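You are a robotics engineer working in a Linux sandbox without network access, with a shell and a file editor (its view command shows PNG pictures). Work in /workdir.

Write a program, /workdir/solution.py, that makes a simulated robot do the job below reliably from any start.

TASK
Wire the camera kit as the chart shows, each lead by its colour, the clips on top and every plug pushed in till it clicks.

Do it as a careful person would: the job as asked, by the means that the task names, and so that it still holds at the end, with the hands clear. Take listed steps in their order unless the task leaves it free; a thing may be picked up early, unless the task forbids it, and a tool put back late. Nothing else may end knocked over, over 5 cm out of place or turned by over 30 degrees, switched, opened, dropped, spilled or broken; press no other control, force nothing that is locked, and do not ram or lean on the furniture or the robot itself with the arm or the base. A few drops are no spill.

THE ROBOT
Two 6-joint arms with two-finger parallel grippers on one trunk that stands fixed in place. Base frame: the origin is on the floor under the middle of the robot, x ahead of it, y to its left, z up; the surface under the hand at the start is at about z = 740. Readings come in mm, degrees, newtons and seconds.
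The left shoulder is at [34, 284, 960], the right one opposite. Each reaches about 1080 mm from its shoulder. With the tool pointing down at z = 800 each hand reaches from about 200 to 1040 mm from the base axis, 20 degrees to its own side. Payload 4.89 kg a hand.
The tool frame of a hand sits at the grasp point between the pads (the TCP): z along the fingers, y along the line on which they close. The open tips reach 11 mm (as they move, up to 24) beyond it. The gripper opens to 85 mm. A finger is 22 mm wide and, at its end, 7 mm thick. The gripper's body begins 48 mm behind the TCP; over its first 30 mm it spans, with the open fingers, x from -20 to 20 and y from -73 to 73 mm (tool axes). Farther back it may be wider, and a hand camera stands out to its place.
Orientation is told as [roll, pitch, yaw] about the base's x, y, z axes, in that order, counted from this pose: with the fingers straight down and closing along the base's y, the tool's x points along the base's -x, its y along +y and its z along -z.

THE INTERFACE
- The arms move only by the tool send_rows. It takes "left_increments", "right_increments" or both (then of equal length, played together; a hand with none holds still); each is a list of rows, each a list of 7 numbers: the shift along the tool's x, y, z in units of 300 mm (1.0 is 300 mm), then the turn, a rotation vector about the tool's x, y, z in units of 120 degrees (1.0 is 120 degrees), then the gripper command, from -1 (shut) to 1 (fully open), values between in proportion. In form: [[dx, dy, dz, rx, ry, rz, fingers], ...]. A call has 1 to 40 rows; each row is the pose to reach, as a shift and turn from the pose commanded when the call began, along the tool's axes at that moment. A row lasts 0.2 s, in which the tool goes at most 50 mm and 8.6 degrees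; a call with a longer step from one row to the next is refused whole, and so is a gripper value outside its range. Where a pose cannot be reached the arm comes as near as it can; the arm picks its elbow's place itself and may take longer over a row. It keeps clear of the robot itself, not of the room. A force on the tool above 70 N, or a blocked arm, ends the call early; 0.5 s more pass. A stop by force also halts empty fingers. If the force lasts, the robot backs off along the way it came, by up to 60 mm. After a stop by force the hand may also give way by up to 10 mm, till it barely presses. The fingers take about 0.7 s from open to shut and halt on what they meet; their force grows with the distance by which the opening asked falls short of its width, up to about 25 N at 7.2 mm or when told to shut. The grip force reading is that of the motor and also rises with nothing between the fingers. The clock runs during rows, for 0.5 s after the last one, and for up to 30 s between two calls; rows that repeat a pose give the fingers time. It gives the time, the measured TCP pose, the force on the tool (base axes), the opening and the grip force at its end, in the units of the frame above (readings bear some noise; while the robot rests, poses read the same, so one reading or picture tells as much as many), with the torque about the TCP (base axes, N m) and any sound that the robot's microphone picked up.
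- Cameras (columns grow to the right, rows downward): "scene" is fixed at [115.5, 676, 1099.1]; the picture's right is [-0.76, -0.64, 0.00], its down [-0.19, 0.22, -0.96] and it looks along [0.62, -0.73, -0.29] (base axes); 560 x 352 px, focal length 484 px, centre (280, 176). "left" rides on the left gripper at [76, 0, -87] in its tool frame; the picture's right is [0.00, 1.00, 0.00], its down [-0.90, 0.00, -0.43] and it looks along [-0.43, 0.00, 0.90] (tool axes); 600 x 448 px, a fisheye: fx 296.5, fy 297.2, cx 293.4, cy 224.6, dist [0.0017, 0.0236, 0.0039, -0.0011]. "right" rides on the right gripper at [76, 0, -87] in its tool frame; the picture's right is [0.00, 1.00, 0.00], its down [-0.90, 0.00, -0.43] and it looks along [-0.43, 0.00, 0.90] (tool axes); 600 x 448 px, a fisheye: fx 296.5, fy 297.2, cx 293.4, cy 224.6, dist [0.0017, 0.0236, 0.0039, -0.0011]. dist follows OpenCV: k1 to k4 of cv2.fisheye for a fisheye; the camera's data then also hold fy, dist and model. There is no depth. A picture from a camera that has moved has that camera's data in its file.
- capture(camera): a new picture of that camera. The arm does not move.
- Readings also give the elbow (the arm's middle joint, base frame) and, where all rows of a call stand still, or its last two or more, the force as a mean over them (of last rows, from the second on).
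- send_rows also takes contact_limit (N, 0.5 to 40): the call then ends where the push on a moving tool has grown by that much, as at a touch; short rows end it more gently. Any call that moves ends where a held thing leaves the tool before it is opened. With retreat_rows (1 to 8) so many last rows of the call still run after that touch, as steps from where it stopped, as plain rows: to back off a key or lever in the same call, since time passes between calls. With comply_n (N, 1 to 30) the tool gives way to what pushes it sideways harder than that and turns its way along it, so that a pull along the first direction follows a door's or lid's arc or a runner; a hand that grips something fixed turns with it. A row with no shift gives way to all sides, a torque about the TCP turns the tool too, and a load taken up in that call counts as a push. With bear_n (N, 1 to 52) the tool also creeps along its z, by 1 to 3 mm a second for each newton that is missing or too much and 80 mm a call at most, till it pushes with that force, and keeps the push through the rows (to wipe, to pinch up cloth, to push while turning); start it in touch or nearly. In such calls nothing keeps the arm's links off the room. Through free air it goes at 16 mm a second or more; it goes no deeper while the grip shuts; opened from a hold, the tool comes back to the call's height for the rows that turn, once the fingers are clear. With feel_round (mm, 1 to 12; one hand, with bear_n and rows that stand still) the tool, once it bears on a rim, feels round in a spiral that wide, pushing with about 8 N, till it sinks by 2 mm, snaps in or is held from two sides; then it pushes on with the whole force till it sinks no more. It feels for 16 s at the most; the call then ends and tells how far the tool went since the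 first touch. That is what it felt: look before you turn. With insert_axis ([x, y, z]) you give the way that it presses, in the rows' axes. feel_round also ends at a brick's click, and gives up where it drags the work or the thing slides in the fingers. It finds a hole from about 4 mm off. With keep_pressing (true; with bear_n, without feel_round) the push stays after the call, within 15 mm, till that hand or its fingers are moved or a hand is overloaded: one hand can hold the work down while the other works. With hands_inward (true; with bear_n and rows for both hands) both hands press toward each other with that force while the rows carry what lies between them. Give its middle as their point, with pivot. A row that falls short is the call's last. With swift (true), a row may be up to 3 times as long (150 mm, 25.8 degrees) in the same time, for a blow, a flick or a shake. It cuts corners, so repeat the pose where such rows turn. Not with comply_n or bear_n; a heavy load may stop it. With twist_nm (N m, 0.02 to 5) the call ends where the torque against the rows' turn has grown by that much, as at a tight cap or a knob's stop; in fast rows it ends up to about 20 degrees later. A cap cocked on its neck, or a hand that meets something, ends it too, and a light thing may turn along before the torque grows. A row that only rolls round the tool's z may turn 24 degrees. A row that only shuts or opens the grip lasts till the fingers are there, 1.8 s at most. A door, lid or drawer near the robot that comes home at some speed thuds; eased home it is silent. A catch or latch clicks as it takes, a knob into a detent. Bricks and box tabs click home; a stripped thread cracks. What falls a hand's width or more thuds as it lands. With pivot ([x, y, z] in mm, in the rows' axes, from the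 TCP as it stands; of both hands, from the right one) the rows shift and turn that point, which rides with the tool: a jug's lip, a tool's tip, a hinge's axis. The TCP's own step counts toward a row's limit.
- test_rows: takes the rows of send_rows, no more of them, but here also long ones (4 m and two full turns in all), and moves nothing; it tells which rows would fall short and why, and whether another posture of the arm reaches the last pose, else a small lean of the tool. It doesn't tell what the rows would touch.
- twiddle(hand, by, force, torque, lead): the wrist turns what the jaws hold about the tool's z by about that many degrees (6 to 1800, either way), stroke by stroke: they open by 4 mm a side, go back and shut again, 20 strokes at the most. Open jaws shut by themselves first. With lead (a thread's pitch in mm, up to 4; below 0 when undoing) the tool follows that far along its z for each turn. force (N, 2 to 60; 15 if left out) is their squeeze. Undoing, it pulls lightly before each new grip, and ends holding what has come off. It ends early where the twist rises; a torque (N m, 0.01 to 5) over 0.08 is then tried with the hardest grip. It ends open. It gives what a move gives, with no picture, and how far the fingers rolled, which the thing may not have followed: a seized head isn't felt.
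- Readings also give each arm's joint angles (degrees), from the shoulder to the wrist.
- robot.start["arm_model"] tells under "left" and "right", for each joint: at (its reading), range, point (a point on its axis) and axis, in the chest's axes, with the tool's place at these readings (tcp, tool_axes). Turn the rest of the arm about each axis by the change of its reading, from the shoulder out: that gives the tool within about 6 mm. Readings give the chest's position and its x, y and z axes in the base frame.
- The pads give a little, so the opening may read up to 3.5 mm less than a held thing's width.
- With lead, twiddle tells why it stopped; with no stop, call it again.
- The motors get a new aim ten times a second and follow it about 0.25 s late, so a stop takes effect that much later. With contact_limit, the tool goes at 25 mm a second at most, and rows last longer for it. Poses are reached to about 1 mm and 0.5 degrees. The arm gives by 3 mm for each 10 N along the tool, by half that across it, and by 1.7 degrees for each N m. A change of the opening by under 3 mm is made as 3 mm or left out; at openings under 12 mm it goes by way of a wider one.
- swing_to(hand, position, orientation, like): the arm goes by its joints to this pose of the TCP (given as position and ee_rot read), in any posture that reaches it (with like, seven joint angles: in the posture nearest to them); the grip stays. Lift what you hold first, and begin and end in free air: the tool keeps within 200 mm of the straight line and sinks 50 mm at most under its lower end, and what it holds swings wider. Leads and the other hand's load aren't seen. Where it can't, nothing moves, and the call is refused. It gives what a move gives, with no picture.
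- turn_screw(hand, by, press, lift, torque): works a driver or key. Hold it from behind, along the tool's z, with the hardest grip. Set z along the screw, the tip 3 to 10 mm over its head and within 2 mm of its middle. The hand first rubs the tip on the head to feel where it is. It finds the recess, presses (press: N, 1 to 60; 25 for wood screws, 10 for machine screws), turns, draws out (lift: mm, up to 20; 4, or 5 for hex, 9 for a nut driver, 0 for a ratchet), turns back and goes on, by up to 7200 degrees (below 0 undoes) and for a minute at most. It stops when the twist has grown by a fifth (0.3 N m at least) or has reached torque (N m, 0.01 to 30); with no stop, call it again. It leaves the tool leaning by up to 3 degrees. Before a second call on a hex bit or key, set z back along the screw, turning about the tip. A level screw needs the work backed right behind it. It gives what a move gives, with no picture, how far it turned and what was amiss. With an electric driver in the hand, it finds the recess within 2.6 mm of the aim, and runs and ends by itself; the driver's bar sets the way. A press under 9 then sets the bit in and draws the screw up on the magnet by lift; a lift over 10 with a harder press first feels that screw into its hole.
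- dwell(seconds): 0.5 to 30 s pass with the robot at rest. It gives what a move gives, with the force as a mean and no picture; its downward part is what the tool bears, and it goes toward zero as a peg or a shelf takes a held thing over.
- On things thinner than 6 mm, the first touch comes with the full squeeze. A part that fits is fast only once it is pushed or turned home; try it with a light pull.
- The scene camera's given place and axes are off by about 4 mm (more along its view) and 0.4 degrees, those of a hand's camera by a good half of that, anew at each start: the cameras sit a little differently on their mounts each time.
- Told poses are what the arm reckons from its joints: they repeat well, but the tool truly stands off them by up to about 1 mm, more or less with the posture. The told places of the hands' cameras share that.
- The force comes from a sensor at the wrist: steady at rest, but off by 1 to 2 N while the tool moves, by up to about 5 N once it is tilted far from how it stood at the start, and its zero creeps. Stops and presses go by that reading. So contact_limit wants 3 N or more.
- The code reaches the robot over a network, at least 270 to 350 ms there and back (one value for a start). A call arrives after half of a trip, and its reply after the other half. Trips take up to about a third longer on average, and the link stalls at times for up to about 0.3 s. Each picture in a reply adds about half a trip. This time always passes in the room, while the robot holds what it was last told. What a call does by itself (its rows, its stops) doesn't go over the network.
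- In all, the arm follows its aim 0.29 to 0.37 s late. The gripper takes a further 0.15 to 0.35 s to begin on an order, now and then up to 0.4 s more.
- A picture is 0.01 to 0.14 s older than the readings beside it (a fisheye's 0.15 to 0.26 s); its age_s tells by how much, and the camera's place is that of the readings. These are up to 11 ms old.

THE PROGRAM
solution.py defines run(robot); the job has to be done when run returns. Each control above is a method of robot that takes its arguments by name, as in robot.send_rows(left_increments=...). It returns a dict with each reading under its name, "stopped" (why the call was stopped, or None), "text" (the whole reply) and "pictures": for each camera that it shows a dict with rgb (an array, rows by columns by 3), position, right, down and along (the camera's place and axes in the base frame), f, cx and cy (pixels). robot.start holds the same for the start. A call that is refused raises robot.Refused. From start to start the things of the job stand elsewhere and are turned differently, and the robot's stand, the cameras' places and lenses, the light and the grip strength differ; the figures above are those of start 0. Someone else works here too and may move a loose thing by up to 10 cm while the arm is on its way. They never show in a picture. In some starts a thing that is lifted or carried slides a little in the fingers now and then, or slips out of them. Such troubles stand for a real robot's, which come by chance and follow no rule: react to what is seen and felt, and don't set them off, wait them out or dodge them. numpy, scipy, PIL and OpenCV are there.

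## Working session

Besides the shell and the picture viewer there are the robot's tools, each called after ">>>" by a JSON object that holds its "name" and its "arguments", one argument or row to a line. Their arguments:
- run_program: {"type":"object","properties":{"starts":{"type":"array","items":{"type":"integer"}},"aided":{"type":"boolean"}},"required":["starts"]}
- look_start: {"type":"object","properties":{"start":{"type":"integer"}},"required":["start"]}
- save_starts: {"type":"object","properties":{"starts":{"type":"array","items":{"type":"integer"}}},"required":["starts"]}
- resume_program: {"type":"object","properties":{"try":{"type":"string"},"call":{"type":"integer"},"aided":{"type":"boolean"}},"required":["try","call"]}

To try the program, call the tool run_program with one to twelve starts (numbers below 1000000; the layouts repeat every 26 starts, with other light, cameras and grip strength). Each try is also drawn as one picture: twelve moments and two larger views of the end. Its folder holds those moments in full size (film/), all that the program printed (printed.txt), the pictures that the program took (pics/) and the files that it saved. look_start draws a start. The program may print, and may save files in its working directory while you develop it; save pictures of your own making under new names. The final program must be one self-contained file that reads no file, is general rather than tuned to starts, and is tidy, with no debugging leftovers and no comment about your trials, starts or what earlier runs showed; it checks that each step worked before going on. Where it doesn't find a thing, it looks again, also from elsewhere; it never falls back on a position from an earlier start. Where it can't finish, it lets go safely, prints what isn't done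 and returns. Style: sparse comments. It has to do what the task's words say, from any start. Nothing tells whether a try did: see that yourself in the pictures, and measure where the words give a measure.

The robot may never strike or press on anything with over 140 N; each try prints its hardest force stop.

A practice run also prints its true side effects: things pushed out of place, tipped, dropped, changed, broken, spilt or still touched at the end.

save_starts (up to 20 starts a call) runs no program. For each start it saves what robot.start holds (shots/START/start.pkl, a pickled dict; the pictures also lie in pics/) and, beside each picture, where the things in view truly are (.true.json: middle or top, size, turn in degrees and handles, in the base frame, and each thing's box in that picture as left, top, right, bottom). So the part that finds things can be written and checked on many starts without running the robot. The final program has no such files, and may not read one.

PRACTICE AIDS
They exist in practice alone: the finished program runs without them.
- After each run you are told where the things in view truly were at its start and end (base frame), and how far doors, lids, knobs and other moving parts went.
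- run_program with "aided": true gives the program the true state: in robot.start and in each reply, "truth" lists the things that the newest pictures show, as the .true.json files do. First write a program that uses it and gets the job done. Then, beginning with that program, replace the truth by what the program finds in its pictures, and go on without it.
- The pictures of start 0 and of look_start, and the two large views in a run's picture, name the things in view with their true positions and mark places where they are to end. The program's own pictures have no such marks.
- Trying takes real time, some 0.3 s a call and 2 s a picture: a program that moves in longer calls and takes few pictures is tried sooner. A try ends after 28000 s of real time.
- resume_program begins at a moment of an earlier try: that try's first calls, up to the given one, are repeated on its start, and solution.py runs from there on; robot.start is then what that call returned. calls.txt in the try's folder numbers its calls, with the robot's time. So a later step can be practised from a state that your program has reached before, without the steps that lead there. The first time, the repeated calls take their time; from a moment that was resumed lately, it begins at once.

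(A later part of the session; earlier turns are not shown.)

```bash
cd /workdir && cat build.sh && ./build.sh final && grep -c dbg solution.py; awk 'length>140' solution.py | wc -l; wc -l solution.py; diff old/final_v11.py solution.py; python -m py_compile solution.py && echo ok
```

```text
#!/bin/bash
cd /workdir
if [ "$1" = final ]; then cat src/[a-y]_*.py | grep -v '# dbg$' > solution.py; else cat src/[a-y]_*.py src/z_log.py > solution.py; fi
python3 -m py_compile solution.py && wc -l solution.py
1476 solution.py
0
0
1476 solution.py
597a598,603
>     def plug_on_the_way(self, obstacles, start, slide):
>         """Whether fingertips that slide from a place would run into a plug."""
>         grid = lattice(np.arange(11, np.linalg.norm(slide) + 26), np.arange(-22, 23))
>         yaw = np.degrees(np.arctan2(slide[1], slide[0]))
>         return self.sample(obstacles[1], start + grid @ np.array(heading(yaw))).sum() > 15
> 
1247c1253,1255
<         if self.hand.move((start + 5 * UP, yaw, lean), (start + slide + 10 * UP, yaw, lean), step=10, contact_limit=5):
---
>         barred = self.surface.plug_on_the_way(self.surface.obstacles(all_but(plug.colour)), start, slide)
>         first, last = (22, 22) if barred else (5, 10)
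>         if self.hand.move((start + first * UP, yaw, lean), (start + slide + last * UP, yaw, lean), step=10, contact_limit=5):
ok
```

>>> {"name": "run_program", "arguments": {
  "starts": [249,275,301,234,236,242,247,250,257,258,259,240]
}}

```text
start 249: the program ran to its end; ended at 638 s after 288 calls; force stops 0; side effects: none; picture: runs/041_start249/film.png
truly, at the start (base frame, mm): red lead middle [534.0, 100.0, 744.0]; red plug middle [624.0, 220.0, 747.0], turned -57.0 degrees; red plug middle [668.0, 105.0, 747.0], turned -60.0 degrees; yellow lead middle [577.0, 261.0, 743.0]; yellow plug middle [662.0, 367.0, 746.0], turned -70.0 degrees; yellow plug middle [728.0, 254.0, 746.0], turned -66.0 degrees; green lead middle [598.0, 110.0, 745.0]; green plug middle [742.0, 132.0, 746.0], turned -102.0 degrees; green plug middle [701.0, 18.0, 747.0], turned -106.0 degrees; blue lead middle [654.0, 66.0, 743.0]; blue plug middle [798.0, 61.0, 746.0], turned -119.0 degrees; blue plug middle [734.0, -51.0, 746.0], turned -114.0 degrees; black lead middle [708.0, -314.0, 743.0]; black plug middle [825.0, -234.0, 746.0], turned -83.0 degrees; black plug middle [841.0, -361.0, 746.0], turned -83.0 degrees
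truly, at the end (base frame, mm): red lead middle [711.0, 285.0, 752.0]; red plug middle [818.0, 440.0, 765.0], turned -90.0 degrees; red plug middle [818.0, 145.0, 766.0], turned -90.0 degrees; yellow lead middle [703.0, 251.0, 753.0]; yellow plug middle [819.0, 335.0, 766.0], turned -90.0 degrees; yellow plug middle [818.0, 116.0, 766.0], turned -90.0 degrees; green lead middle [693.0, 146.0, 749.0]; green plug middle [818.0, 230.0, 765.0], turned -90.0 degrees; green plug middle [818.0, 58.0, 766.0], turned -90.0 degrees; blue lead middle [692.0, -31.0, 750.0]; blue plug middle [818.0, 27.0, 765.0], turned -90.0 degrees; blue plug middle [818.0, -105.0, 766.0], turned -90.0 degrees; black lead middle [707.0, -149.0, 752.0]; black plug middle [817.0, -8.0, 766.0], turned -90.0 degrees; black plug middle [817.0, -292.0, 766.0], turned -90.0 degrees

start 275: the program ran to its end; ended at 729 s after 324 calls; force stops 0; side effects: none; picture: runs/041_start275/film.png
truly, at the start (base frame, mm): red lead middle [534.0, 100.0, 744.0]; red plug middle [624.0, 220.0, 747.0], turned -57.0 degrees; red plug middle [668.0, 105.0, 747.0], turned -60.0 degrees; yellow lead middle [577.0, 261.0, 743.0]; yellow plug middle [662.0, 367.0, 746.0], turned -70.0 degrees; yellow plug middle [728.0, 254.0, 746.0], turned -66.0 degrees; green lead middle [598.0, 110.0, 745.0]; green plug middle [742.0, 132.0, 746.0], turned -102.0 degrees; green plug middle [701.0, 18.0, 747.0], turned -106.0 degrees; blue lead middle [654.0, 66.0, 743.0]; blue plug middle [798.0, 61.0, 746.0], turned -119.0 degrees; blue plug middle [734.0, -51.0, 746.0], turned -114.0 degrees; black lead middle [708.0, -314.0, 743.0]; black plug middle [825.0, -234.0, 746.0], turned -83.0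 degrees; black plug middle [841.0, -361.0, 746.0], turned -83.0 degrees
truly, at the end (base frame, mm): red lead middle [711.0, 281.0, 754.0]; red plug middle [818.0, 440.0, 766.0], turned -90.0 degrees; red plug middle [818.0, 145.0, 766.0], turned -90.0 degrees; yellow lead middle [707.0, 254.0, 751.0]; yellow plug middle [818.0, 335.0, 766.0], turned -90.0 degrees; yellow plug middle [818.0, 116.0, 766.0], turned -90.0 degrees; green lead middle [696.0, 148.0, 752.0]; green plug middle [818.0, 230.0, 766.0], turned -90.0 degrees; green plug middle [818.0, 58.0, 766.0], turned -90.0 degrees; blue lead middle [698.0, -13.0, 751.0]; blue plug middle [818.0, 27.0, 765.0], turned -90.0 degrees; blue plug middle [819.0, -105.0, 766.0], turned -90.0 degrees; black lead middle [707.0, -150.0, 751.0]; black plug middle [817.0, -8.0, 766.0], turned -90.0 degrees

start 301: the program ran to its end; ended at 778 s after 366 calls; force stops 1, the hardest at 70 N; side effects: none; picture: runs/041_start301/film.png
truly, at the start (base frame, mm): red lead middle [534.0, 100.0, 744.0]; red plug middle [624.0, 220.0, 747.0], turned -57.0 degrees; red plug middle [668.0, 105.0, 747.0], turned -60.0 degrees; yellow lead middle [577.0, 261.0, 743.0]; yellow plug middle [662.0, 367.0, 746.0], turned -70.0 degrees; yellow plug middle [728.0, 254.0, 746.0], turned -66.0 degrees; green lead middle [598.0, 110.0, 745.0]; green plug middle [742.0, 132.0, 746.0], turned -102.0 degrees; green plug middle [701.0, 18.0, 747.0], turned -106.0 degrees; blue lead middle [654.0, 66.0, 743.0]; blue plug middle [798.0, 61.0, 746.0], turned -119.0 degrees; blue plug middle [734.0, -51.0, 746.0], turned -114.0 degrees; black lead middle [708.0, -314.0, 743.0]; black plug middle [825.0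, -234.0, 746.0], turned -83.0 degrees; black plug middle [841.0, -361.0, 746.0], turned -83.0 degrees
truly, at the end (base frame, mm): red lead middle [710.0, 293.0, 752.0]; red plug middle [819.0, 440.0, 766.0], turned -90.0 degrees; red plug middle [819.0, 145.0, 766.0], turned -90.0 degrees; yellow lead middle [697.0, 226.0, 750.0]; yellow plug middle [819.0, 335.0, 766.0], turned -90.0 degrees; yellow plug middle [818.0, 116.0, 766.0], turned -90.0 degrees; green lead middle [696.0, 126.0, 752.0]; green plug middle [819.0, 230.0, 766.0], turned -90.0 degrees; green plug middle [819.0, 58.0, 766.0], turned -90.0 degrees; blue lead middle [693.0, -27.0, 751.0]; blue plug middle [819.0, 27.0, 766.0], turned -90.0 degrees; blue plug middle [819.0, -105.0, 766.0], turned -90.0 degrees; black lead middle [707.0, -150.0, 752.0]; black plug middle [817.0, -8.0, 766.0], turned -90.0 degrees

start 234: the program ran to its end; ended at 612 s after 281 calls; force stops 0; side effects: none; picture: runs/041_start234/film.png
truly, at the start (base frame, mm): red lead middle [562.0, 169.0, 743.0]; red plug middle [701.0, 219.0, 747.0], turned -95.0 degrees; red plug middle [674.0, 71.0, 746.0], turned -104.0 degrees; yellow lead middle [586.0, 266.0, 744.0]; yellow plug middle [670.0, 380.0, 746.0], turned -63.0 degrees; yellow plug middle [731.0, 268.0, 746.0], turned -63.0 degrees; green lead middle [664.0, -15.0, 743.0]; green plug middle [775.0, 74.0, 746.0], turned -78.0 degrees; green plug middle [803.0, -51.0, 746.0], turned -78.0 degrees; blue lead middle [523.0, -109.0, 743.0]; blue plug middle [641.0, -40.0, 747.0], turned -89.0 degrees; blue plug middle [660.0, -162.0, 746.0], turned -86.0 degrees; black lead middle [651.0, -342.0, 743.0]; black plug middle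 [791.0, -365.0, 746.0], turned -126.0 degrees; black plug middle [716.0, -468.0, 746.0], turned -126.0 degrees
truly, at the end (base frame, mm): red lead middle [710.0, 192.0, 751.0]; red plug middle [819.0, 340.0, 766.0], turned -90.0 degrees; red plug middle [819.0, 45.0, 766.0], turned -90.0 degrees; yellow lead middle [697.0, 123.0, 753.0]; yellow plug middle [819.0, 235.0, 766.0], turned -90.0 degrees; yellow plug middle [818.0, 16.0, 766.0], turned -89.0 degrees; green lead middle [693.0, 47.0, 751.0]; green plug middle [819.0, 130.0, 766.0], turned -90.0 degrees; green plug middle [819.0, -42.0, 766.0], turned -90.0 degrees; blue lead middle [692.0, -135.0, 751.0]; blue plug middle [819.0, -73.0, 766.0], turned -90.0 degrees; blue plug middle [819.0, -205.0, 766.0], turned -90.0 degrees; black lead middle [707.0, -249.0, 752.0]; black plug middle [817.0, -108.0, 766.0], turned -90.0 degrees; black plug middle [817.0, -392.0, 766.0], turned -90.0 degrees

start 236: the program ran to its end; ended at 579 s after 262 calls; force stops 0; side effects: none; picture: runs/041_start236/film.png
truly, at the start (base frame, mm): red lead middle [528.0, 233.0, 744.0]; red plug middle [671.0, 234.0, 746.0], turned -116.0 degrees; red plug middle [615.0, 119.0, 747.0], turned -116.0 degrees; yellow lead middle [582.0, 363.0, 743.0]; yellow plug middle [714.0, 419.0, 746.0], turned -94.0 degrees; yellow plug middle [705.0, 291.0, 746.0], turned -94.0 degrees; green lead middle [595.0, 157.0, 743.0]; green plug middle [737.0, 176.0, 746.0], turned -109.0 degrees; green plug middle [696.0, 55.0, 746.0], turned -109.0 degrees; blue lead middle [479.0, -130.0, 743.0]; blue plug middle [547.0, -4.0, 746.0], turned -55.0 degrees; blue plug middle [620.0, -109.0, 746.0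], turned -56.0 degrees; black lead middle [462.0, -235.0, 744.0]; black plug middle [591.0, -177.0, 747.0], turned -90.0 degrees; black plug middle [586.0, -306.0, 746.0], turned -96.0 degrees
truly, at the end (base frame, mm): red lead middle [660.0, 235.0, 752.0]; red plug middle [768.0, 390.0, 766.0], turned -90.0 degrees; red plug middle [768.0, 95.0, 766.0], turned -90.0 degrees; yellow lead middle [653.0, 198.0, 753.0]; yellow plug middle [768.0, 285.0, 766.0], turned -90.0 degrees; yellow plug middle [768.0, 66.0, 766.0], turned -90.0 degrees; green lead middle [643.0, 98.0, 750.0]; green plug middle [768.0, 180.0, 766.0], turned -90.0 degrees; green plug middle [769.0, 8.0, 766.0], turned -90.0 degrees; blue lead middle [641.0, -85.0, 751.0]; blue plug middle [769.0, -23.0, 766.0], turned -90.0 degrees; blue plug middle [768.0, -155.0, 766.0], turned -90.0 degrees; black lead middle [657.0, -201.0, 750.0]; black plug middle [767.0, -58.0, 765.0], turned -90.0 degrees; black plug middle [767.0, -342.0, 766.0], turned -90.0 degrees

start 242: the program ran to its end; ended at 682 s after 308 calls; force stops 0; side effects: none; picture: runs/041_start242/film.png
truly, at the start (base frame, mm): red lead middle [662.0, 49.0, 747.0]; red plug middle [799.0, 109.0, 746.0], turned -100.0 degrees; red plug middle [776.0, -17.0, 746.0], turned -100.0 degrees; yellow lead middle [523.0, 125.0, 744.0]; yellow plug middle [621.0, 245.0, 746.0], turned -60.0 degrees; yellow plug middle [654.0, 116.0, 746.0], turned -62.0 degrees; green lead middle [558.0, -12.0, 743.0]; green plug middle [665.0, 40.0, 747.0], turned -101.0 degrees; green plug middle [703.0, -72.0, 746.0], turned -89.0 degrees; blue lead middle [660.0, -245.0, 744.0]; blue plug middle [751.0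, -135.0, 746.0], turned -66.0 degrees; blue plug middle [803.0, -252.0, 746.0], turned -66.0 degrees; black lead middle [596.0, -312.0, 743.0]; black plug middle [715.0, -235.0, 746.0], turned -84.0 degrees; black plug middle [728.0, -363.0, 746.0], turned -84.0 degrees
truly, at the end (base frame, mm): red lead middle [711.0, 186.0, 751.0]; red plug middle [819.0, 340.0, 766.0], turned -90.0 degrees; red plug middle [819.0, 45.0, 766.0], turned -90.0 degrees; yellow lead middle [698.0, 124.0, 753.0]; yellow plug middle [819.0, 235.0, 766.0], turned -90.0 degrees; yellow plug middle [818.0, 16.0, 766.0], turned -90.0 degrees; green lead middle [693.0, 40.0, 751.0]; green plug middle [819.0, 130.0, 766.0], turned -90.0 degrees; green plug middle [819.0, -42.0, 766.0], turned -90.0 degrees; blue lead middle [692.0, -135.0, 751.0]; blue plug middle [819.0, -73.0, 766.0], turned -90.0 degrees; blue plug middle [819.0, -205.0, 766.0], turned -90.0 degrees; black lead middle [707.0, -250.0, 752.0]; black plug middle [817.0, -108.0, 766.0], turned -90.0 degrees

start 247: the program ran to its end; ended at 710 s after 316 calls; force stops 0; side effects: none; picture: runs/041_start247/film.png
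truly, at the start (base frame, mm): red lead middle [568.0, 215.0, 744.0]; red plug middle [714.0, 250.0, 746.0], turned -103.0 degrees; red plug middle [665.0, 102.0, 747.0], turned -114.0 degrees; yellow lead middle [642.0, 477.0, 743.0]; yellow plug middle [785.0, 463.0, 746.0], turned -122.0 degrees; yellow plug middle [717.0, 354.0, 746.0], turned -122.0 degrees; green lead middle [659.0, 87.0, 743.0]; green plug middle [801.0, 89.0, 746.0], turned -116.0 degrees; green plug middle [747.0, -27.0, 746.0], turned -116.0 degrees; blue lead middle [597.0, -138.0, 743.0]; blue plug middle [722.0, -68.0, 746.0], turned -87.0 degrees; blue plug middle [728.0, -196.0, 746.0], turned -87.0 degrees; black lead middle [536.0, -296.0, 743.0]; black plug middle [669.0, -248.0, 746.0], turned -97.0 degrees; black plug middle [654.0, -375.0, 746.0], turned -97.0 degrees
truly, at the end (base frame, mm): red lead middle [709.0, 244.0, 751.0]; red plug middle [818.0, 390.0, 766.0], turned -90.0 degrees; red plug middle [818.0, 95.0, 766.0], turned -90.0 degrees; yellow lead middle [697.0, 178.0, 753.0]; yellow plug middle [819.0, 285.0, 766.0], turned -90.0 degrees; yellow plug middle [819.0, 66.0, 766.0], turned -90.0 degrees; green lead middle [694.0, 96.0, 750.0]; green plug middle [819.0, 180.0, 766.0], turned -90.0 degrees; green plug middle [819.0, 8.0, 766.0], turned -90.0 degrees; blue lead middle [692.0, -85.0, 750.0]; blue plug middle [819.0, -23.0, 766.0], turned -90.0 degrees; blue plug middle [819.0, -155.0, 766.0], turned -90.0 degrees; black lead middle [707.0, -200.0, 752.0]; black plug middle [817.0, -58.0, 766.0], turned -90.0 degrees; black plug middle [817.0, -342.0, 766.0], turned -90.0 degrees

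start 250: the program ran to its end; ended at 817 s after 354 calls; force stops 0; side effects: none; picture: runs/041_start250/film.png
truly, at the start (base frame, mm): red lead middle [541.0, 53.0, 743.0]; red plug middle [683.0, 50.0, 746.0], turned -117.0 degrees; red plug middle [626.0, -63.0, 746.0], turned -117.0 degrees; yellow lead middle [617.0, 212.0, 743.0]; yellow plug middle [727.0, 304.0, 746.0], turned -76.0 degrees; yellow plug middle [757.0, 179.0, 746.0], turned -76.0 degrees; green lead middle [610.0, 32.0, 744.0]; green plug middle [740.0, 60.0, 746.0], turned -112.0 degrees; green plug middle [720.0, -80.0, 746.0], turned -111.0 degrees; blue lead middle [650.0, -189.0, 743.0]; blue plug middle [793.0, -202.0, 746.0], turned -122.0 degrees; blue plug middle [726.0, -311.0, 746.0], turned -122.0 degrees; black lead middle [573.0, -478.0, 743.0]; black plug middle [666.0, -372.0, 746.0], turned -68.0 degrees; black plug middle [714.0, -491.0, 746.0], turned -68.0 degrees
truly, at the end (base frame, mm): red lead middle [711.0, 131.0, 752.0]; red plug middle [819.0, 290.0, 766.0], turned -90.0 degrees; red plug middle [818.0, -5.0, 766.0], turned -90.0 degrees; yellow lead middle [697.0, 75.0, 752.0]; yellow plug middle [818.0, 185.0, 766.0], turned -90.0 degrees; yellow plug middle [819.0, -34.0, 766.0], turned -90.0 degrees; green lead middle [713.0, 44.0, 751.0]; green plug middle [819.0, 80.0, 766.0], turned -90.0 degrees; green plug middle [819.0, -92.0, 766.0], turned -90.0 degrees; blue lead middle [692.0, -185.0, 750.0]; blue plug middle [818.0, -123.0, 765.0], turned -90.0 degrees; blue plug middle [819.0, -255.0, 766.0], turned -90.0 degrees; black lead middle [707.0, -300.0, 751.0]; black plug middle [817.0, -158.0, 766.0], turned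 -90.0 degrees; black plug middle [817.0, -442.0, 766.0], turned -90.0 degrees

start 257: the program ran to its end; ended at 702 s after 309 calls; force stops 0; side effects: none; picture: runs/041_start257/film.png
truly, at the start (base frame, mm): red lead middle [653.0, 58.0, 744.0]; red plug middle [763.0, 148.0, 746.0], turned -78.0 degrees; red plug middle [793.0, 23.0, 746.0], turned -77.0 degrees; yellow lead middle [776.0, 495.0, 743.0]; yellow plug middle [919.0, 480.0, 746.0], turned -123.0 degrees; yellow plug middle [850.0, 372.0, 746.0], turned -123.0 degrees; green lead middle [674.0, 40.0, 743.0]; green plug middle [826.0, 75.0, 746.0], turned -101.0 degrees; green plug middle [772.0, -48.0, 746.0], turned -95.0 degrees; blue lead middle [550.0, -60.0, 745.0]; blue plug middle [674.0, 14.0, 748.0], turned -84.0 degrees; blue plug middle [681.0, -119.0, 746.0], turned -88.0 degrees; black lead middle [575.0, -260.0, 743.0]; black plug middle [683.0, -169.0, 746.0], turned -77.0 degrees; black plug middle [713.0, -293.0, 746.0], turned -77.0 degrees
truly, at the end (base frame, mm): red lead middle [759.0, 241.0, 754.0]; red plug middle [869.0, 390.0, 766.0], turned -90.0 degrees; red plug middle [868.0, 95.0, 766.0], turned -90.0 degrees; yellow lead middle [747.0, 180.0, 752.0]; yellow plug middle [869.0, 285.0, 766.0], turned -90.0 degrees; yellow plug middle [868.0, 66.0, 766.0], turned -90.0 degrees; green lead middle [764.0, 140.0, 764.0]; green plug middle [869.0, 180.0, 766.0], turned -90.0 degrees; green plug middle [869.0, 8.0, 766.0], turned -90.0 degrees; blue lead middle [741.0, -90.0, 750.0]; blue plug middle [869.0, -23.0, 766.0], turned -90.0 degrees; blue plug middle [869.0, -155.0, 766.0], turned -90.0 degrees; black lead middle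 [757.0, -200.0, 752.0]; black plug middle [867.0, -58.0, 766.0], turned -90.0 degrees; black plug middle [867.0, -342.0, 766.0], turned -90.0 degrees

start 258: the program ran to its end; ended at 619 s after 282 calls; force stops 0; side effects: none; picture: runs/041_start258/film.png
truly, at the start (base frame, mm): red lead middle [636.0, 14.0, 743.0]; red plug middle [779.0, 41.0, 746.0], turned -104.0 degrees; red plug middle [737.0, -91.0, 746.0], turned -110.0 degrees; yellow lead middle [657.0, 149.0, 743.0]; yellow plug middle [771.0, 235.0, 746.0], turned -79.0 degrees; yellow plug middle [796.0, 110.0, 746.0], turned -79.0 degrees; green lead middle [621.0, -128.0, 744.0]; green plug middle [709.0, -6.0, 747.0], turned -61.0 degrees; green plug middle [766.0, -141.0, 746.0], turned -68.0 degrees; blue lead middle [583.0, -197.0, 744.0]; blue plug middle [723.0, -187.0, 747.0], turned -116.0 degrees; blue plug middle [677.0, -310.0, 746.0], turned -111.0 degrees; black lead middle [551.0, -449.0, 743.0]; black plug middle [664.0, -363.0, 746.0], turned -79.0 degrees; black plug middle [687.0, -489.0, 746.0], turned -79.0 degrees
truly, at the end (base frame, mm): red lead middle [711.0, 132.0, 755.0]; red plug middle [819.0, 290.0, 766.0], turned -90.0 degrees; red plug middle [818.0, -5.0, 766.0], turned -91.0 degrees; yellow lead middle [701.0, 97.0, 752.0]; yellow plug middle [819.0, 185.0, 766.0], turned -90.0 degrees; yellow plug middle [819.0, -34.0, 766.0], turned -90.0 degrees; green lead middle [693.0, -3.0, 751.0]; green plug middle [819.0, 80.0, 766.0], turned -90.0 degrees; green plug middle [819.0, -92.0, 766.0], turned -90.0 degrees; blue lead middle [692.0, -185.0, 750.0]; blue plug middle [819.0, -123.0, 766.0], turned -90.0 degrees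; blue plug middle [819.0, -255.0, 766.0], turned -90.0 degrees; black lead middle [707.0, -300.0, 752.0]; black plug middle [817.0, -158.0, 766.0], turned -90.0 degrees; black plug middle [817.0, -442.0, 766.0], turned -90.0 degrees

start 259: the program ran to its end; ended at 665 s after 306 calls; force stops 0; side effects: none; picture: runs/041_start259/film.png
truly, at the start (base frame, mm): red lead middle [615.0, 193.0, 743.0]; red plug middle [745.0, 253.0, 746.0], turned -92.0 degrees; red plug middle [741.0, 125.0, 746.0], turned -92.0 degrees; yellow lead middle [537.0, 331.0, 743.0]; yellow plug middle [684.0, 336.0, 746.0], turned -115.0 degrees; yellow plug middle [621.0, 215.0, 747.0], turned -116.0 degrees; green lead middle [703.0, -60.0, 743.0]; green plug middle [802.0, 36.0, 746.0], turned -78.0 degrees; green plug middle [829.0, -89.0, 746.0], turned -78.0 degrees; blue lead middle [528.0, -61.0, 743.0]; blue plug middle [651.0, 13.0, 746.0], turned -85.0 degrees; blue plug middle [661.0, -114.0, 746.0], turned -85.0 degrees; black lead middle [562.0, -291.0, 743.0]; black plug middle [702.0, -271.0, 746.0], turned -109.0 degrees; black plug middle [661.0, -392.0, 746.0], turned -109.0 degrees
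truly, at the end (base frame, mm): red lead middle [709.0, 241.0, 752.0]; red plug middle [819.0, 390.0, 766.0], turned -90.0 degrees; red plug middle [818.0, 95.0, 766.0], turned -90.0 degrees; yellow lead middle [697.0, 178.0, 751.0]; yellow plug middle [819.0, 285.0, 766.0], turned -90.0 degrees; yellow plug middle [818.0, 66.0, 766.0], turned -89.0 degrees; green lead middle [705.0, 77.0, 752.0]; green plug middle [819.0, 180.0, 766.0], turned -90.0 degrees; green plug middle [818.0, 8.0, 766.0], turned -90.0 degrees; blue lead middle [692.0, -91.0, 750.0]; blue plug middle [819.0, -23.0, 766.0], turned -90.0 degrees; blue plug middle [819.0, -155.0, 766.0], turned -90.0 degrees; black lead middle [707.0, -200.0, 752.0]; black plug middle [817.0, -58.0, 766.0], turned -90.0 degrees; black plug middle [817.0, -342.0, 766.0], turned -90.0 degrees

start 240: the program ran to its end; ended at 619 s after 287 calls; force stops 0; side effects: none; picture: runs/041_start240/film.png
truly, at the start (base frame, mm): red lead middle [604.0, 158.0, 744.0]; red plug middle [721.0, 236.0, 746.0], turned -80.0 degrees; red plug middle [743.0, 111.0, 746.0], turned -86.0 degrees; yellow lead middle [570.0, 520.0, 743.0]; yellow plug middle [714.0, 517.0, 746.0], turned -118.0 degrees; yellow plug middle [654.0, 404.0, 746.0], turned -118.0 degrees; green lead middle [582.0, 58.0, 744.0]; green plug middle [727.0, 68.0, 747.0], turned -115.0 degrees; green plug middle [672.0, -52.0, 746.0], turned -109.0 degrees; blue lead middle [531.0, -72.0, 744.0]; blue plug middle [635.0, 41.0, 747.0], turned -67.0 degrees; blue plug middle [669.0, -103.0, 746.0], turned -75.0 degrees; black lead middle [566.0, -243.0, 743.0]; black plug middle [674.0, -151.0, 746.0], turned -76.0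 degrees; black plug middle [704.0, -276.0, 746.0], turned -76.0 degrees
truly, at the end (base frame, mm): red lead middle [660.0, 337.0, 752.0]; red plug middle [769.0, 490.0, 766.0], turned -90.0 degrees; red plug middle [768.0, 195.0, 766.0], turned -90.0 degrees; yellow lead middle [654.0, 301.0, 750.0]; yellow plug middle [768.0, 385.0, 766.0], turned -90.0 degrees; yellow plug middle [768.0, 166.0, 766.0], turned -90.0 degrees; green lead middle [646.0, 173.0, 751.0]; green plug middle [768.0, 280.0, 766.0], turned -90.0 degrees; green plug middle [768.0, 108.0, 766.0], turned -90.0 degrees; blue lead middle [643.0, 26.0, 751.0]; blue plug middle [768.0, 77.0, 765.0], turned -90.0 degrees; blue plug middle [768.0, -55.0, 766.0], turned -90.0 degrees; black lead middle [657.0, -101.0, 752.0]; black plug middle [767.0, 42.0, 766.0], turned -90.0 degrees; black plug middle [767.0, -242.0, 766.0], turned -90.0 degrees
```

```bash
cd /workdir && cp solution.py old/final_v12.py && ls runs/041_start301 && cat runs/041_start301/printed.txt; for d in runs/041_*; do echo -n "$d "; wc -c < $d/printed.txt; done; grep -n -i "force\|stop" runs/041_start301/calls.txt | head -20; head -30 runs/041_start301/calls.txt
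```

```text
calls.txt
film
film.png
pics
printed.txt
solution.py
runs/041_start234 0
runs/041_start236 0
runs/041_start240 0
runs/041_start242 0
runs/041_start247 0
runs/041_start249 0
runs/041_start250 0
runs/041_start257 0
runs/041_start258 0
runs/041_start259 0
runs/041_start275 0
runs/041_start301 0
1 2.9 s send_rows
2 3.3 s capture
3 3.8 s capture
4 6.0 s send_rows
5 6.3 s capture
6 6.8 s capture
7 20.1 s send_rows
8 22.0 s send_rows
9 22.4 s capture
10 27.4 s send_rows
11 27.8 s capture
12 31.1 s send_rows
13 33.5 s send_rows
14 34.7 s send_rows
15 36.5 s send_rows
16 45.5 s send_rows
17 45.9 s capture
18 47.7 s send_rows
19 50.2 s send_rows
20 52.6 s send_rows
21 53.7 s send_rows
22 55.8 s send_rows
23 57.3 s send_rows
24 58.6 s send_rows
25 61.4 s send_rows
26 61.8 s capture
27 67.0 s send_rows
28 67.3 s capture
29 71.6 s send_rows
30 74.1 s send_rows
```

View /workdir/runs/041_start301/film.png

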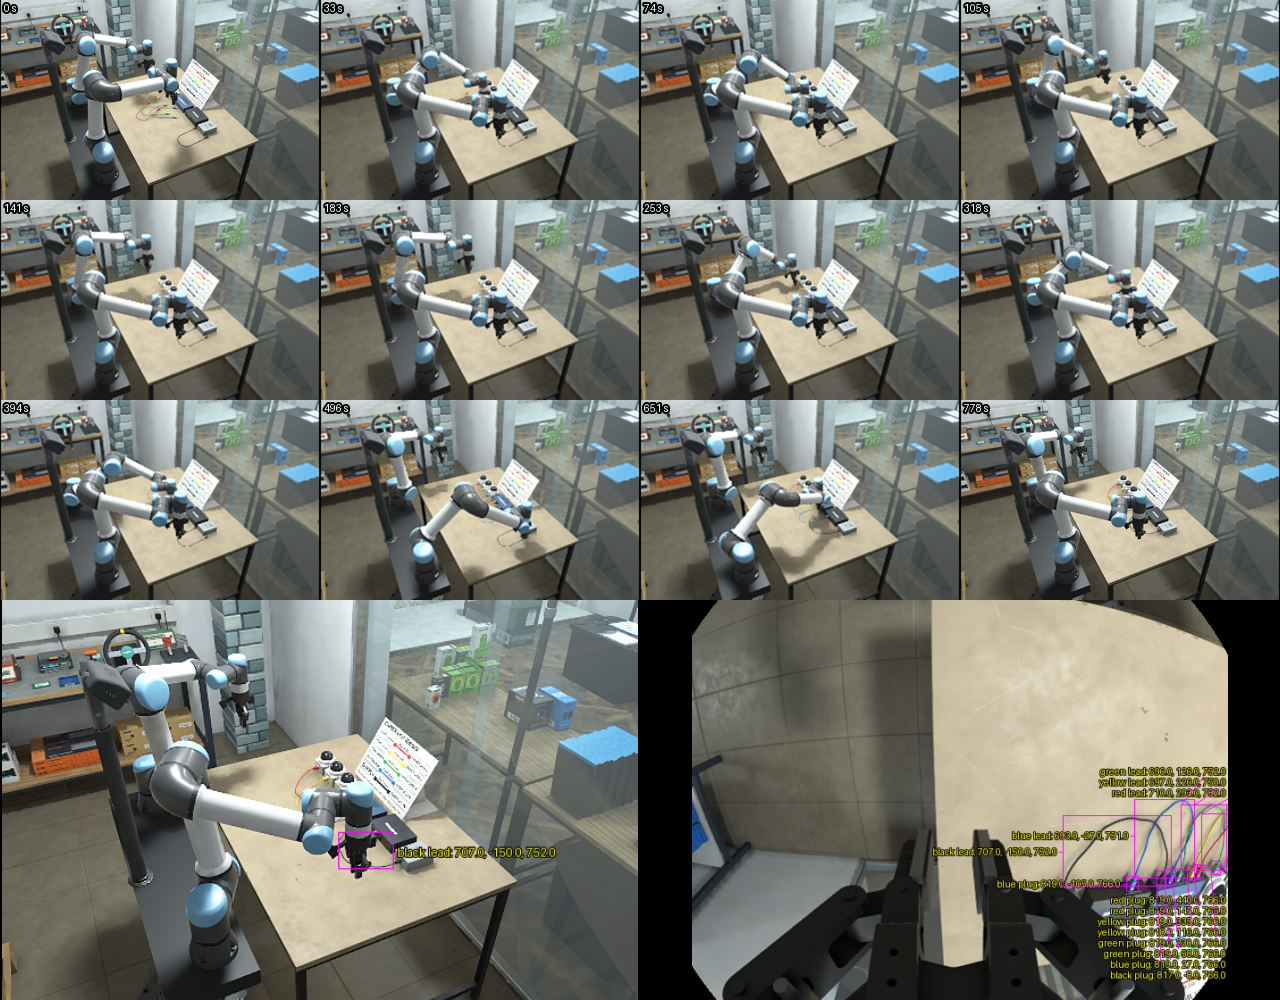

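```bash
cd /workdir && awk '{printf "%s:%s%s ", $1, $2, ($4=="capture"?"C":($4=="send_rows"?"":$4))} END{print ""}' runs/041_start301/calls.txt; ls runs/041_start301/pics | grep png | tr '\n' ' '; cat probe.py; cat pv.py
```

```text
1:2.9 2:3.3C 3:3.8C 4:6.0 5:6.3C 6:6.8C 7:20.1 8:22.0 9:22.4C 10:27.4 11:27.8C 12:31.1 13:33.5 14:34.7 15:36.5 16:45.5 17:45.9C 18:47.7 19:50.2 20:52.6 21:53.7 22:55.8 23:57.3 24:58.6 25:61.4 26:61.8C 27:67.0 28:67.3C 29:71.6 30:74.1 31:75.2 32:76.8 33:84.1 34:84.4C 35:86.3 36:88.9 37:91.3 38:92.4 39:94.5 40:95.9 41:97.3 42:100.6 43:101.0C 44:105.1 45:105.5C 46:109.5 47:111.9 48:113.1 49:114.9 50:125.1 51:125.5C 52:127.3 53:130.0 54:132.3 55:133.5 56:135.5 57:136.9 58:138.3 59:141.1 60:141.6C 61:146.3 62:146.7C 63:150.9 64:152.7 65:153.9 66:155.7 67:157.3 68:158.7 69:160.0 70:162.5 71:162.8C 72:167.2 73:167.6C 74:171.6 75:173.4 76:174.6 77:176.1 78:177.7 79:179.1 80:180.4 81:182.9 82:183.2C 83:187.4 84:187.8C 85:191.4 86:193.8 87:195.0 88:196.6 89:205.1 90:205.5C 91:207.3 92:209.9 93:212.3 94:213.4 95:215.4 96:216.8 97:218.2 98:221.1 99:221.5C 100:225.7 101:226.0C 102:229.1 103:230.8 104:232.6 105:253.4 106:253.7C 107:255.4 108:257.9 109:260.3 110:261.5 111:263.7 112:264.8 113:267.7 114:269.1 115:270.5 116:273.3 117:273.6C 118:278.8 119:279.1C 120:282.9 121:284.8 122:286.0 123:287.8 124:289.4 125:290.7 126:292.1 127:294.9 128:295.3C 129:300.5 130:300.8C 131:304.8 132:306.5 133:308.1 134:310.4 135:316.1 136:318.1 137:319.7 138:321.1 139:322.7 140:325.3 141:325.6C 142:329.9 143:330.3C 144:333.5 145:336.0 146:337.2 147:339.0 148:344.6 149:345.0C 150:346.8 151:349.4 152:351.8 153:353.0 154:355.0 155:356.2 156:358.3 157:359.6 158:361.0 159:363.6 160:363.9C 161:367.6 162:368.0C 163:371.1 164:371.4C 165:374.0 166:374.3C 167:377.1 168:379.6 169:380.8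 170:382.6 171:385.6 172:392.2 173:394.2 174:395.8 175:397.1 176:398.7 177:401.0 178:401.4C 179:405.7 180:406.1C 181:409.4 182:411.8 183:413.1 184:414.8 185:421.6 186:421.9C 187:423.8 188:426.4 189:428.8 190:429.9 191:431.9 192:433.3 193:434.7 194:437.2 195:437.5C 196:441.2 197:441.6C 198:445.6 199:446.0C 200:449.4 201:451.9 202:453.1 203:454.6 204:460.5 205:460.8C 206:462.6 207:465.2 208:467.6 209:468.8 210:470.8 211:472.3 212:473.7 213:477.8 214:480.3 215:480.7C 216:484.4 217:484.7C 218:489.3 219:489.8C 220:493.0 221:493.3C 222:496.0 223:498.5 224:500.6 225:502.1 226:505.1 227:511.4 228:513.3 229:515.2 230:516.5 231:518.1 232:520.6 233:520.9C 234:524.0 235:524.3C 236:527.8 237:528.3C 238:531.0 239:533.4 240:534.6 241:536.4 242:541.6 243:541.9C 244:543.7 245:546.3 246:548.7 247:549.9 248:551.9 249:553.2 250:554.6 251:557.1 252:557.4C 253:560.3 254:560.7C 255:564.1 256:564.4C 257:567.6 258:570.1 259:571.4 260:573.2 261:575.0 262:582.1 263:584.0 264:585.6 265:587.0 266:588.6 267:590.8 268:591.1C 269:594.1 270:594.5C 271:597.7 272:598.1C 273:600.8 274:603.4 275:604.5 276:606.4 277:617.9 278:618.2C 279:620.0 280:622.9 281:625.6 282:627.2 283:628.6 284:629.9 285:632.4 286:634.2 287:636.1 288:638.1 289:640.2 290:641.8 291:643.4 292:644.8 293:647.1 294:648.9 295:650.9 296:652.7 297:654.8 298:656.4 299:657.8 300:659.2 301:663.3 302:668.2 303:669.9 304:671.9 305:673.9 306:675.9 307:677.5 308:679.0 309:680.4 310:682.2 311:684.1 312:686.1 313:687.8 314:689.9 315:691.5 316:692.9 317:694.2 318:695.4 319:697.2 320:699.4 321:701.0 322:702.9 323:704.5 324:705.9 325:707.2 326:708.7 327:710.5 328:712.5 329:714.1 330:716.1 331:718.1 332:719.5 333:720.8 334:722.0 335:723.8 336:725.8 337:727.4 338:729.5 339:731.7 340:733.2 341:734.5 342:736.1 343:737.9 344:739.8 345:741.6 346:743.6 347:745.2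 348:746.6 349:748.0 350:749.6 351:751.3 352:753.5 353:755.3 354:757.3 355:758.8 356:760.2 357:761.6 358:763.2 359:765.0 360:767.1 361:768.9 362:770.9 363:772.4 364:773.8 365:775.2 366:778.0 
000_left.png 000_right.png 000_scene.png 002_left.png 003_right.png 006_left.png 007_right.png 011_left.png 014_left.png 022_left.png 033_left.png 036_left.png 044_left.png 055_left.png 058_left.png 066_left.png 077_left.png 079_left.png 090_left.png 092_left.png 103_left.png 105_left.png 113_left.png 123_left.png 125_left.png 132_left.png 144_left.png 146_left.png 156_left.png 159_left.png 171_left.png 173_left.png 180_left.png 192_left.png 194_left.png 196_left.png 199_left.png 212_left.png 214_left.png 221_left.png 230_left.png 232_left.png 235_left.png 241_left.png 252_right.png 254_right.png 256_right.png 258_right.png 271_right.png 274_right.png 276_right.png 282_right.png 292_right.png 294_right.png 296_right.png 309_right.png 311_right.png 313_right.png 320_right.png def run(robot):
    r = robot.start
    print(r.get("stopped"), "|", {k: r[k] for k in r if k.startswith("left_") and "joint" not in k and "elbow" not in k})
"""Sheet of a run's own pictures by file number."""
import sys, glob, cv2, numpy as np
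run, nums = sys.argv[1], sys.argv[2].split(',')
ims=[]
for n in nums:
    f=glob.glob(f'runs/{run}/pics/{int(n):03d}_*.png')[0]
    im=np.ascontiguousarray(cv2.imread(f)[::-1,::-1][110:448,60:540]); cv2.putText(im,n,(4,18),0,.6,(255,255,255),3); cv2.putText(im,n,(4,18),0,.6,(0,0,0),1); ims.append(im)
while len(ims)%4: ims.append(np.zeros_like(ims[0]))
cv2.imwrite('v/s.png',np.vstack([np.hstack(ims[i:i+4]) for i in range(0,len(ims),4)]))
```

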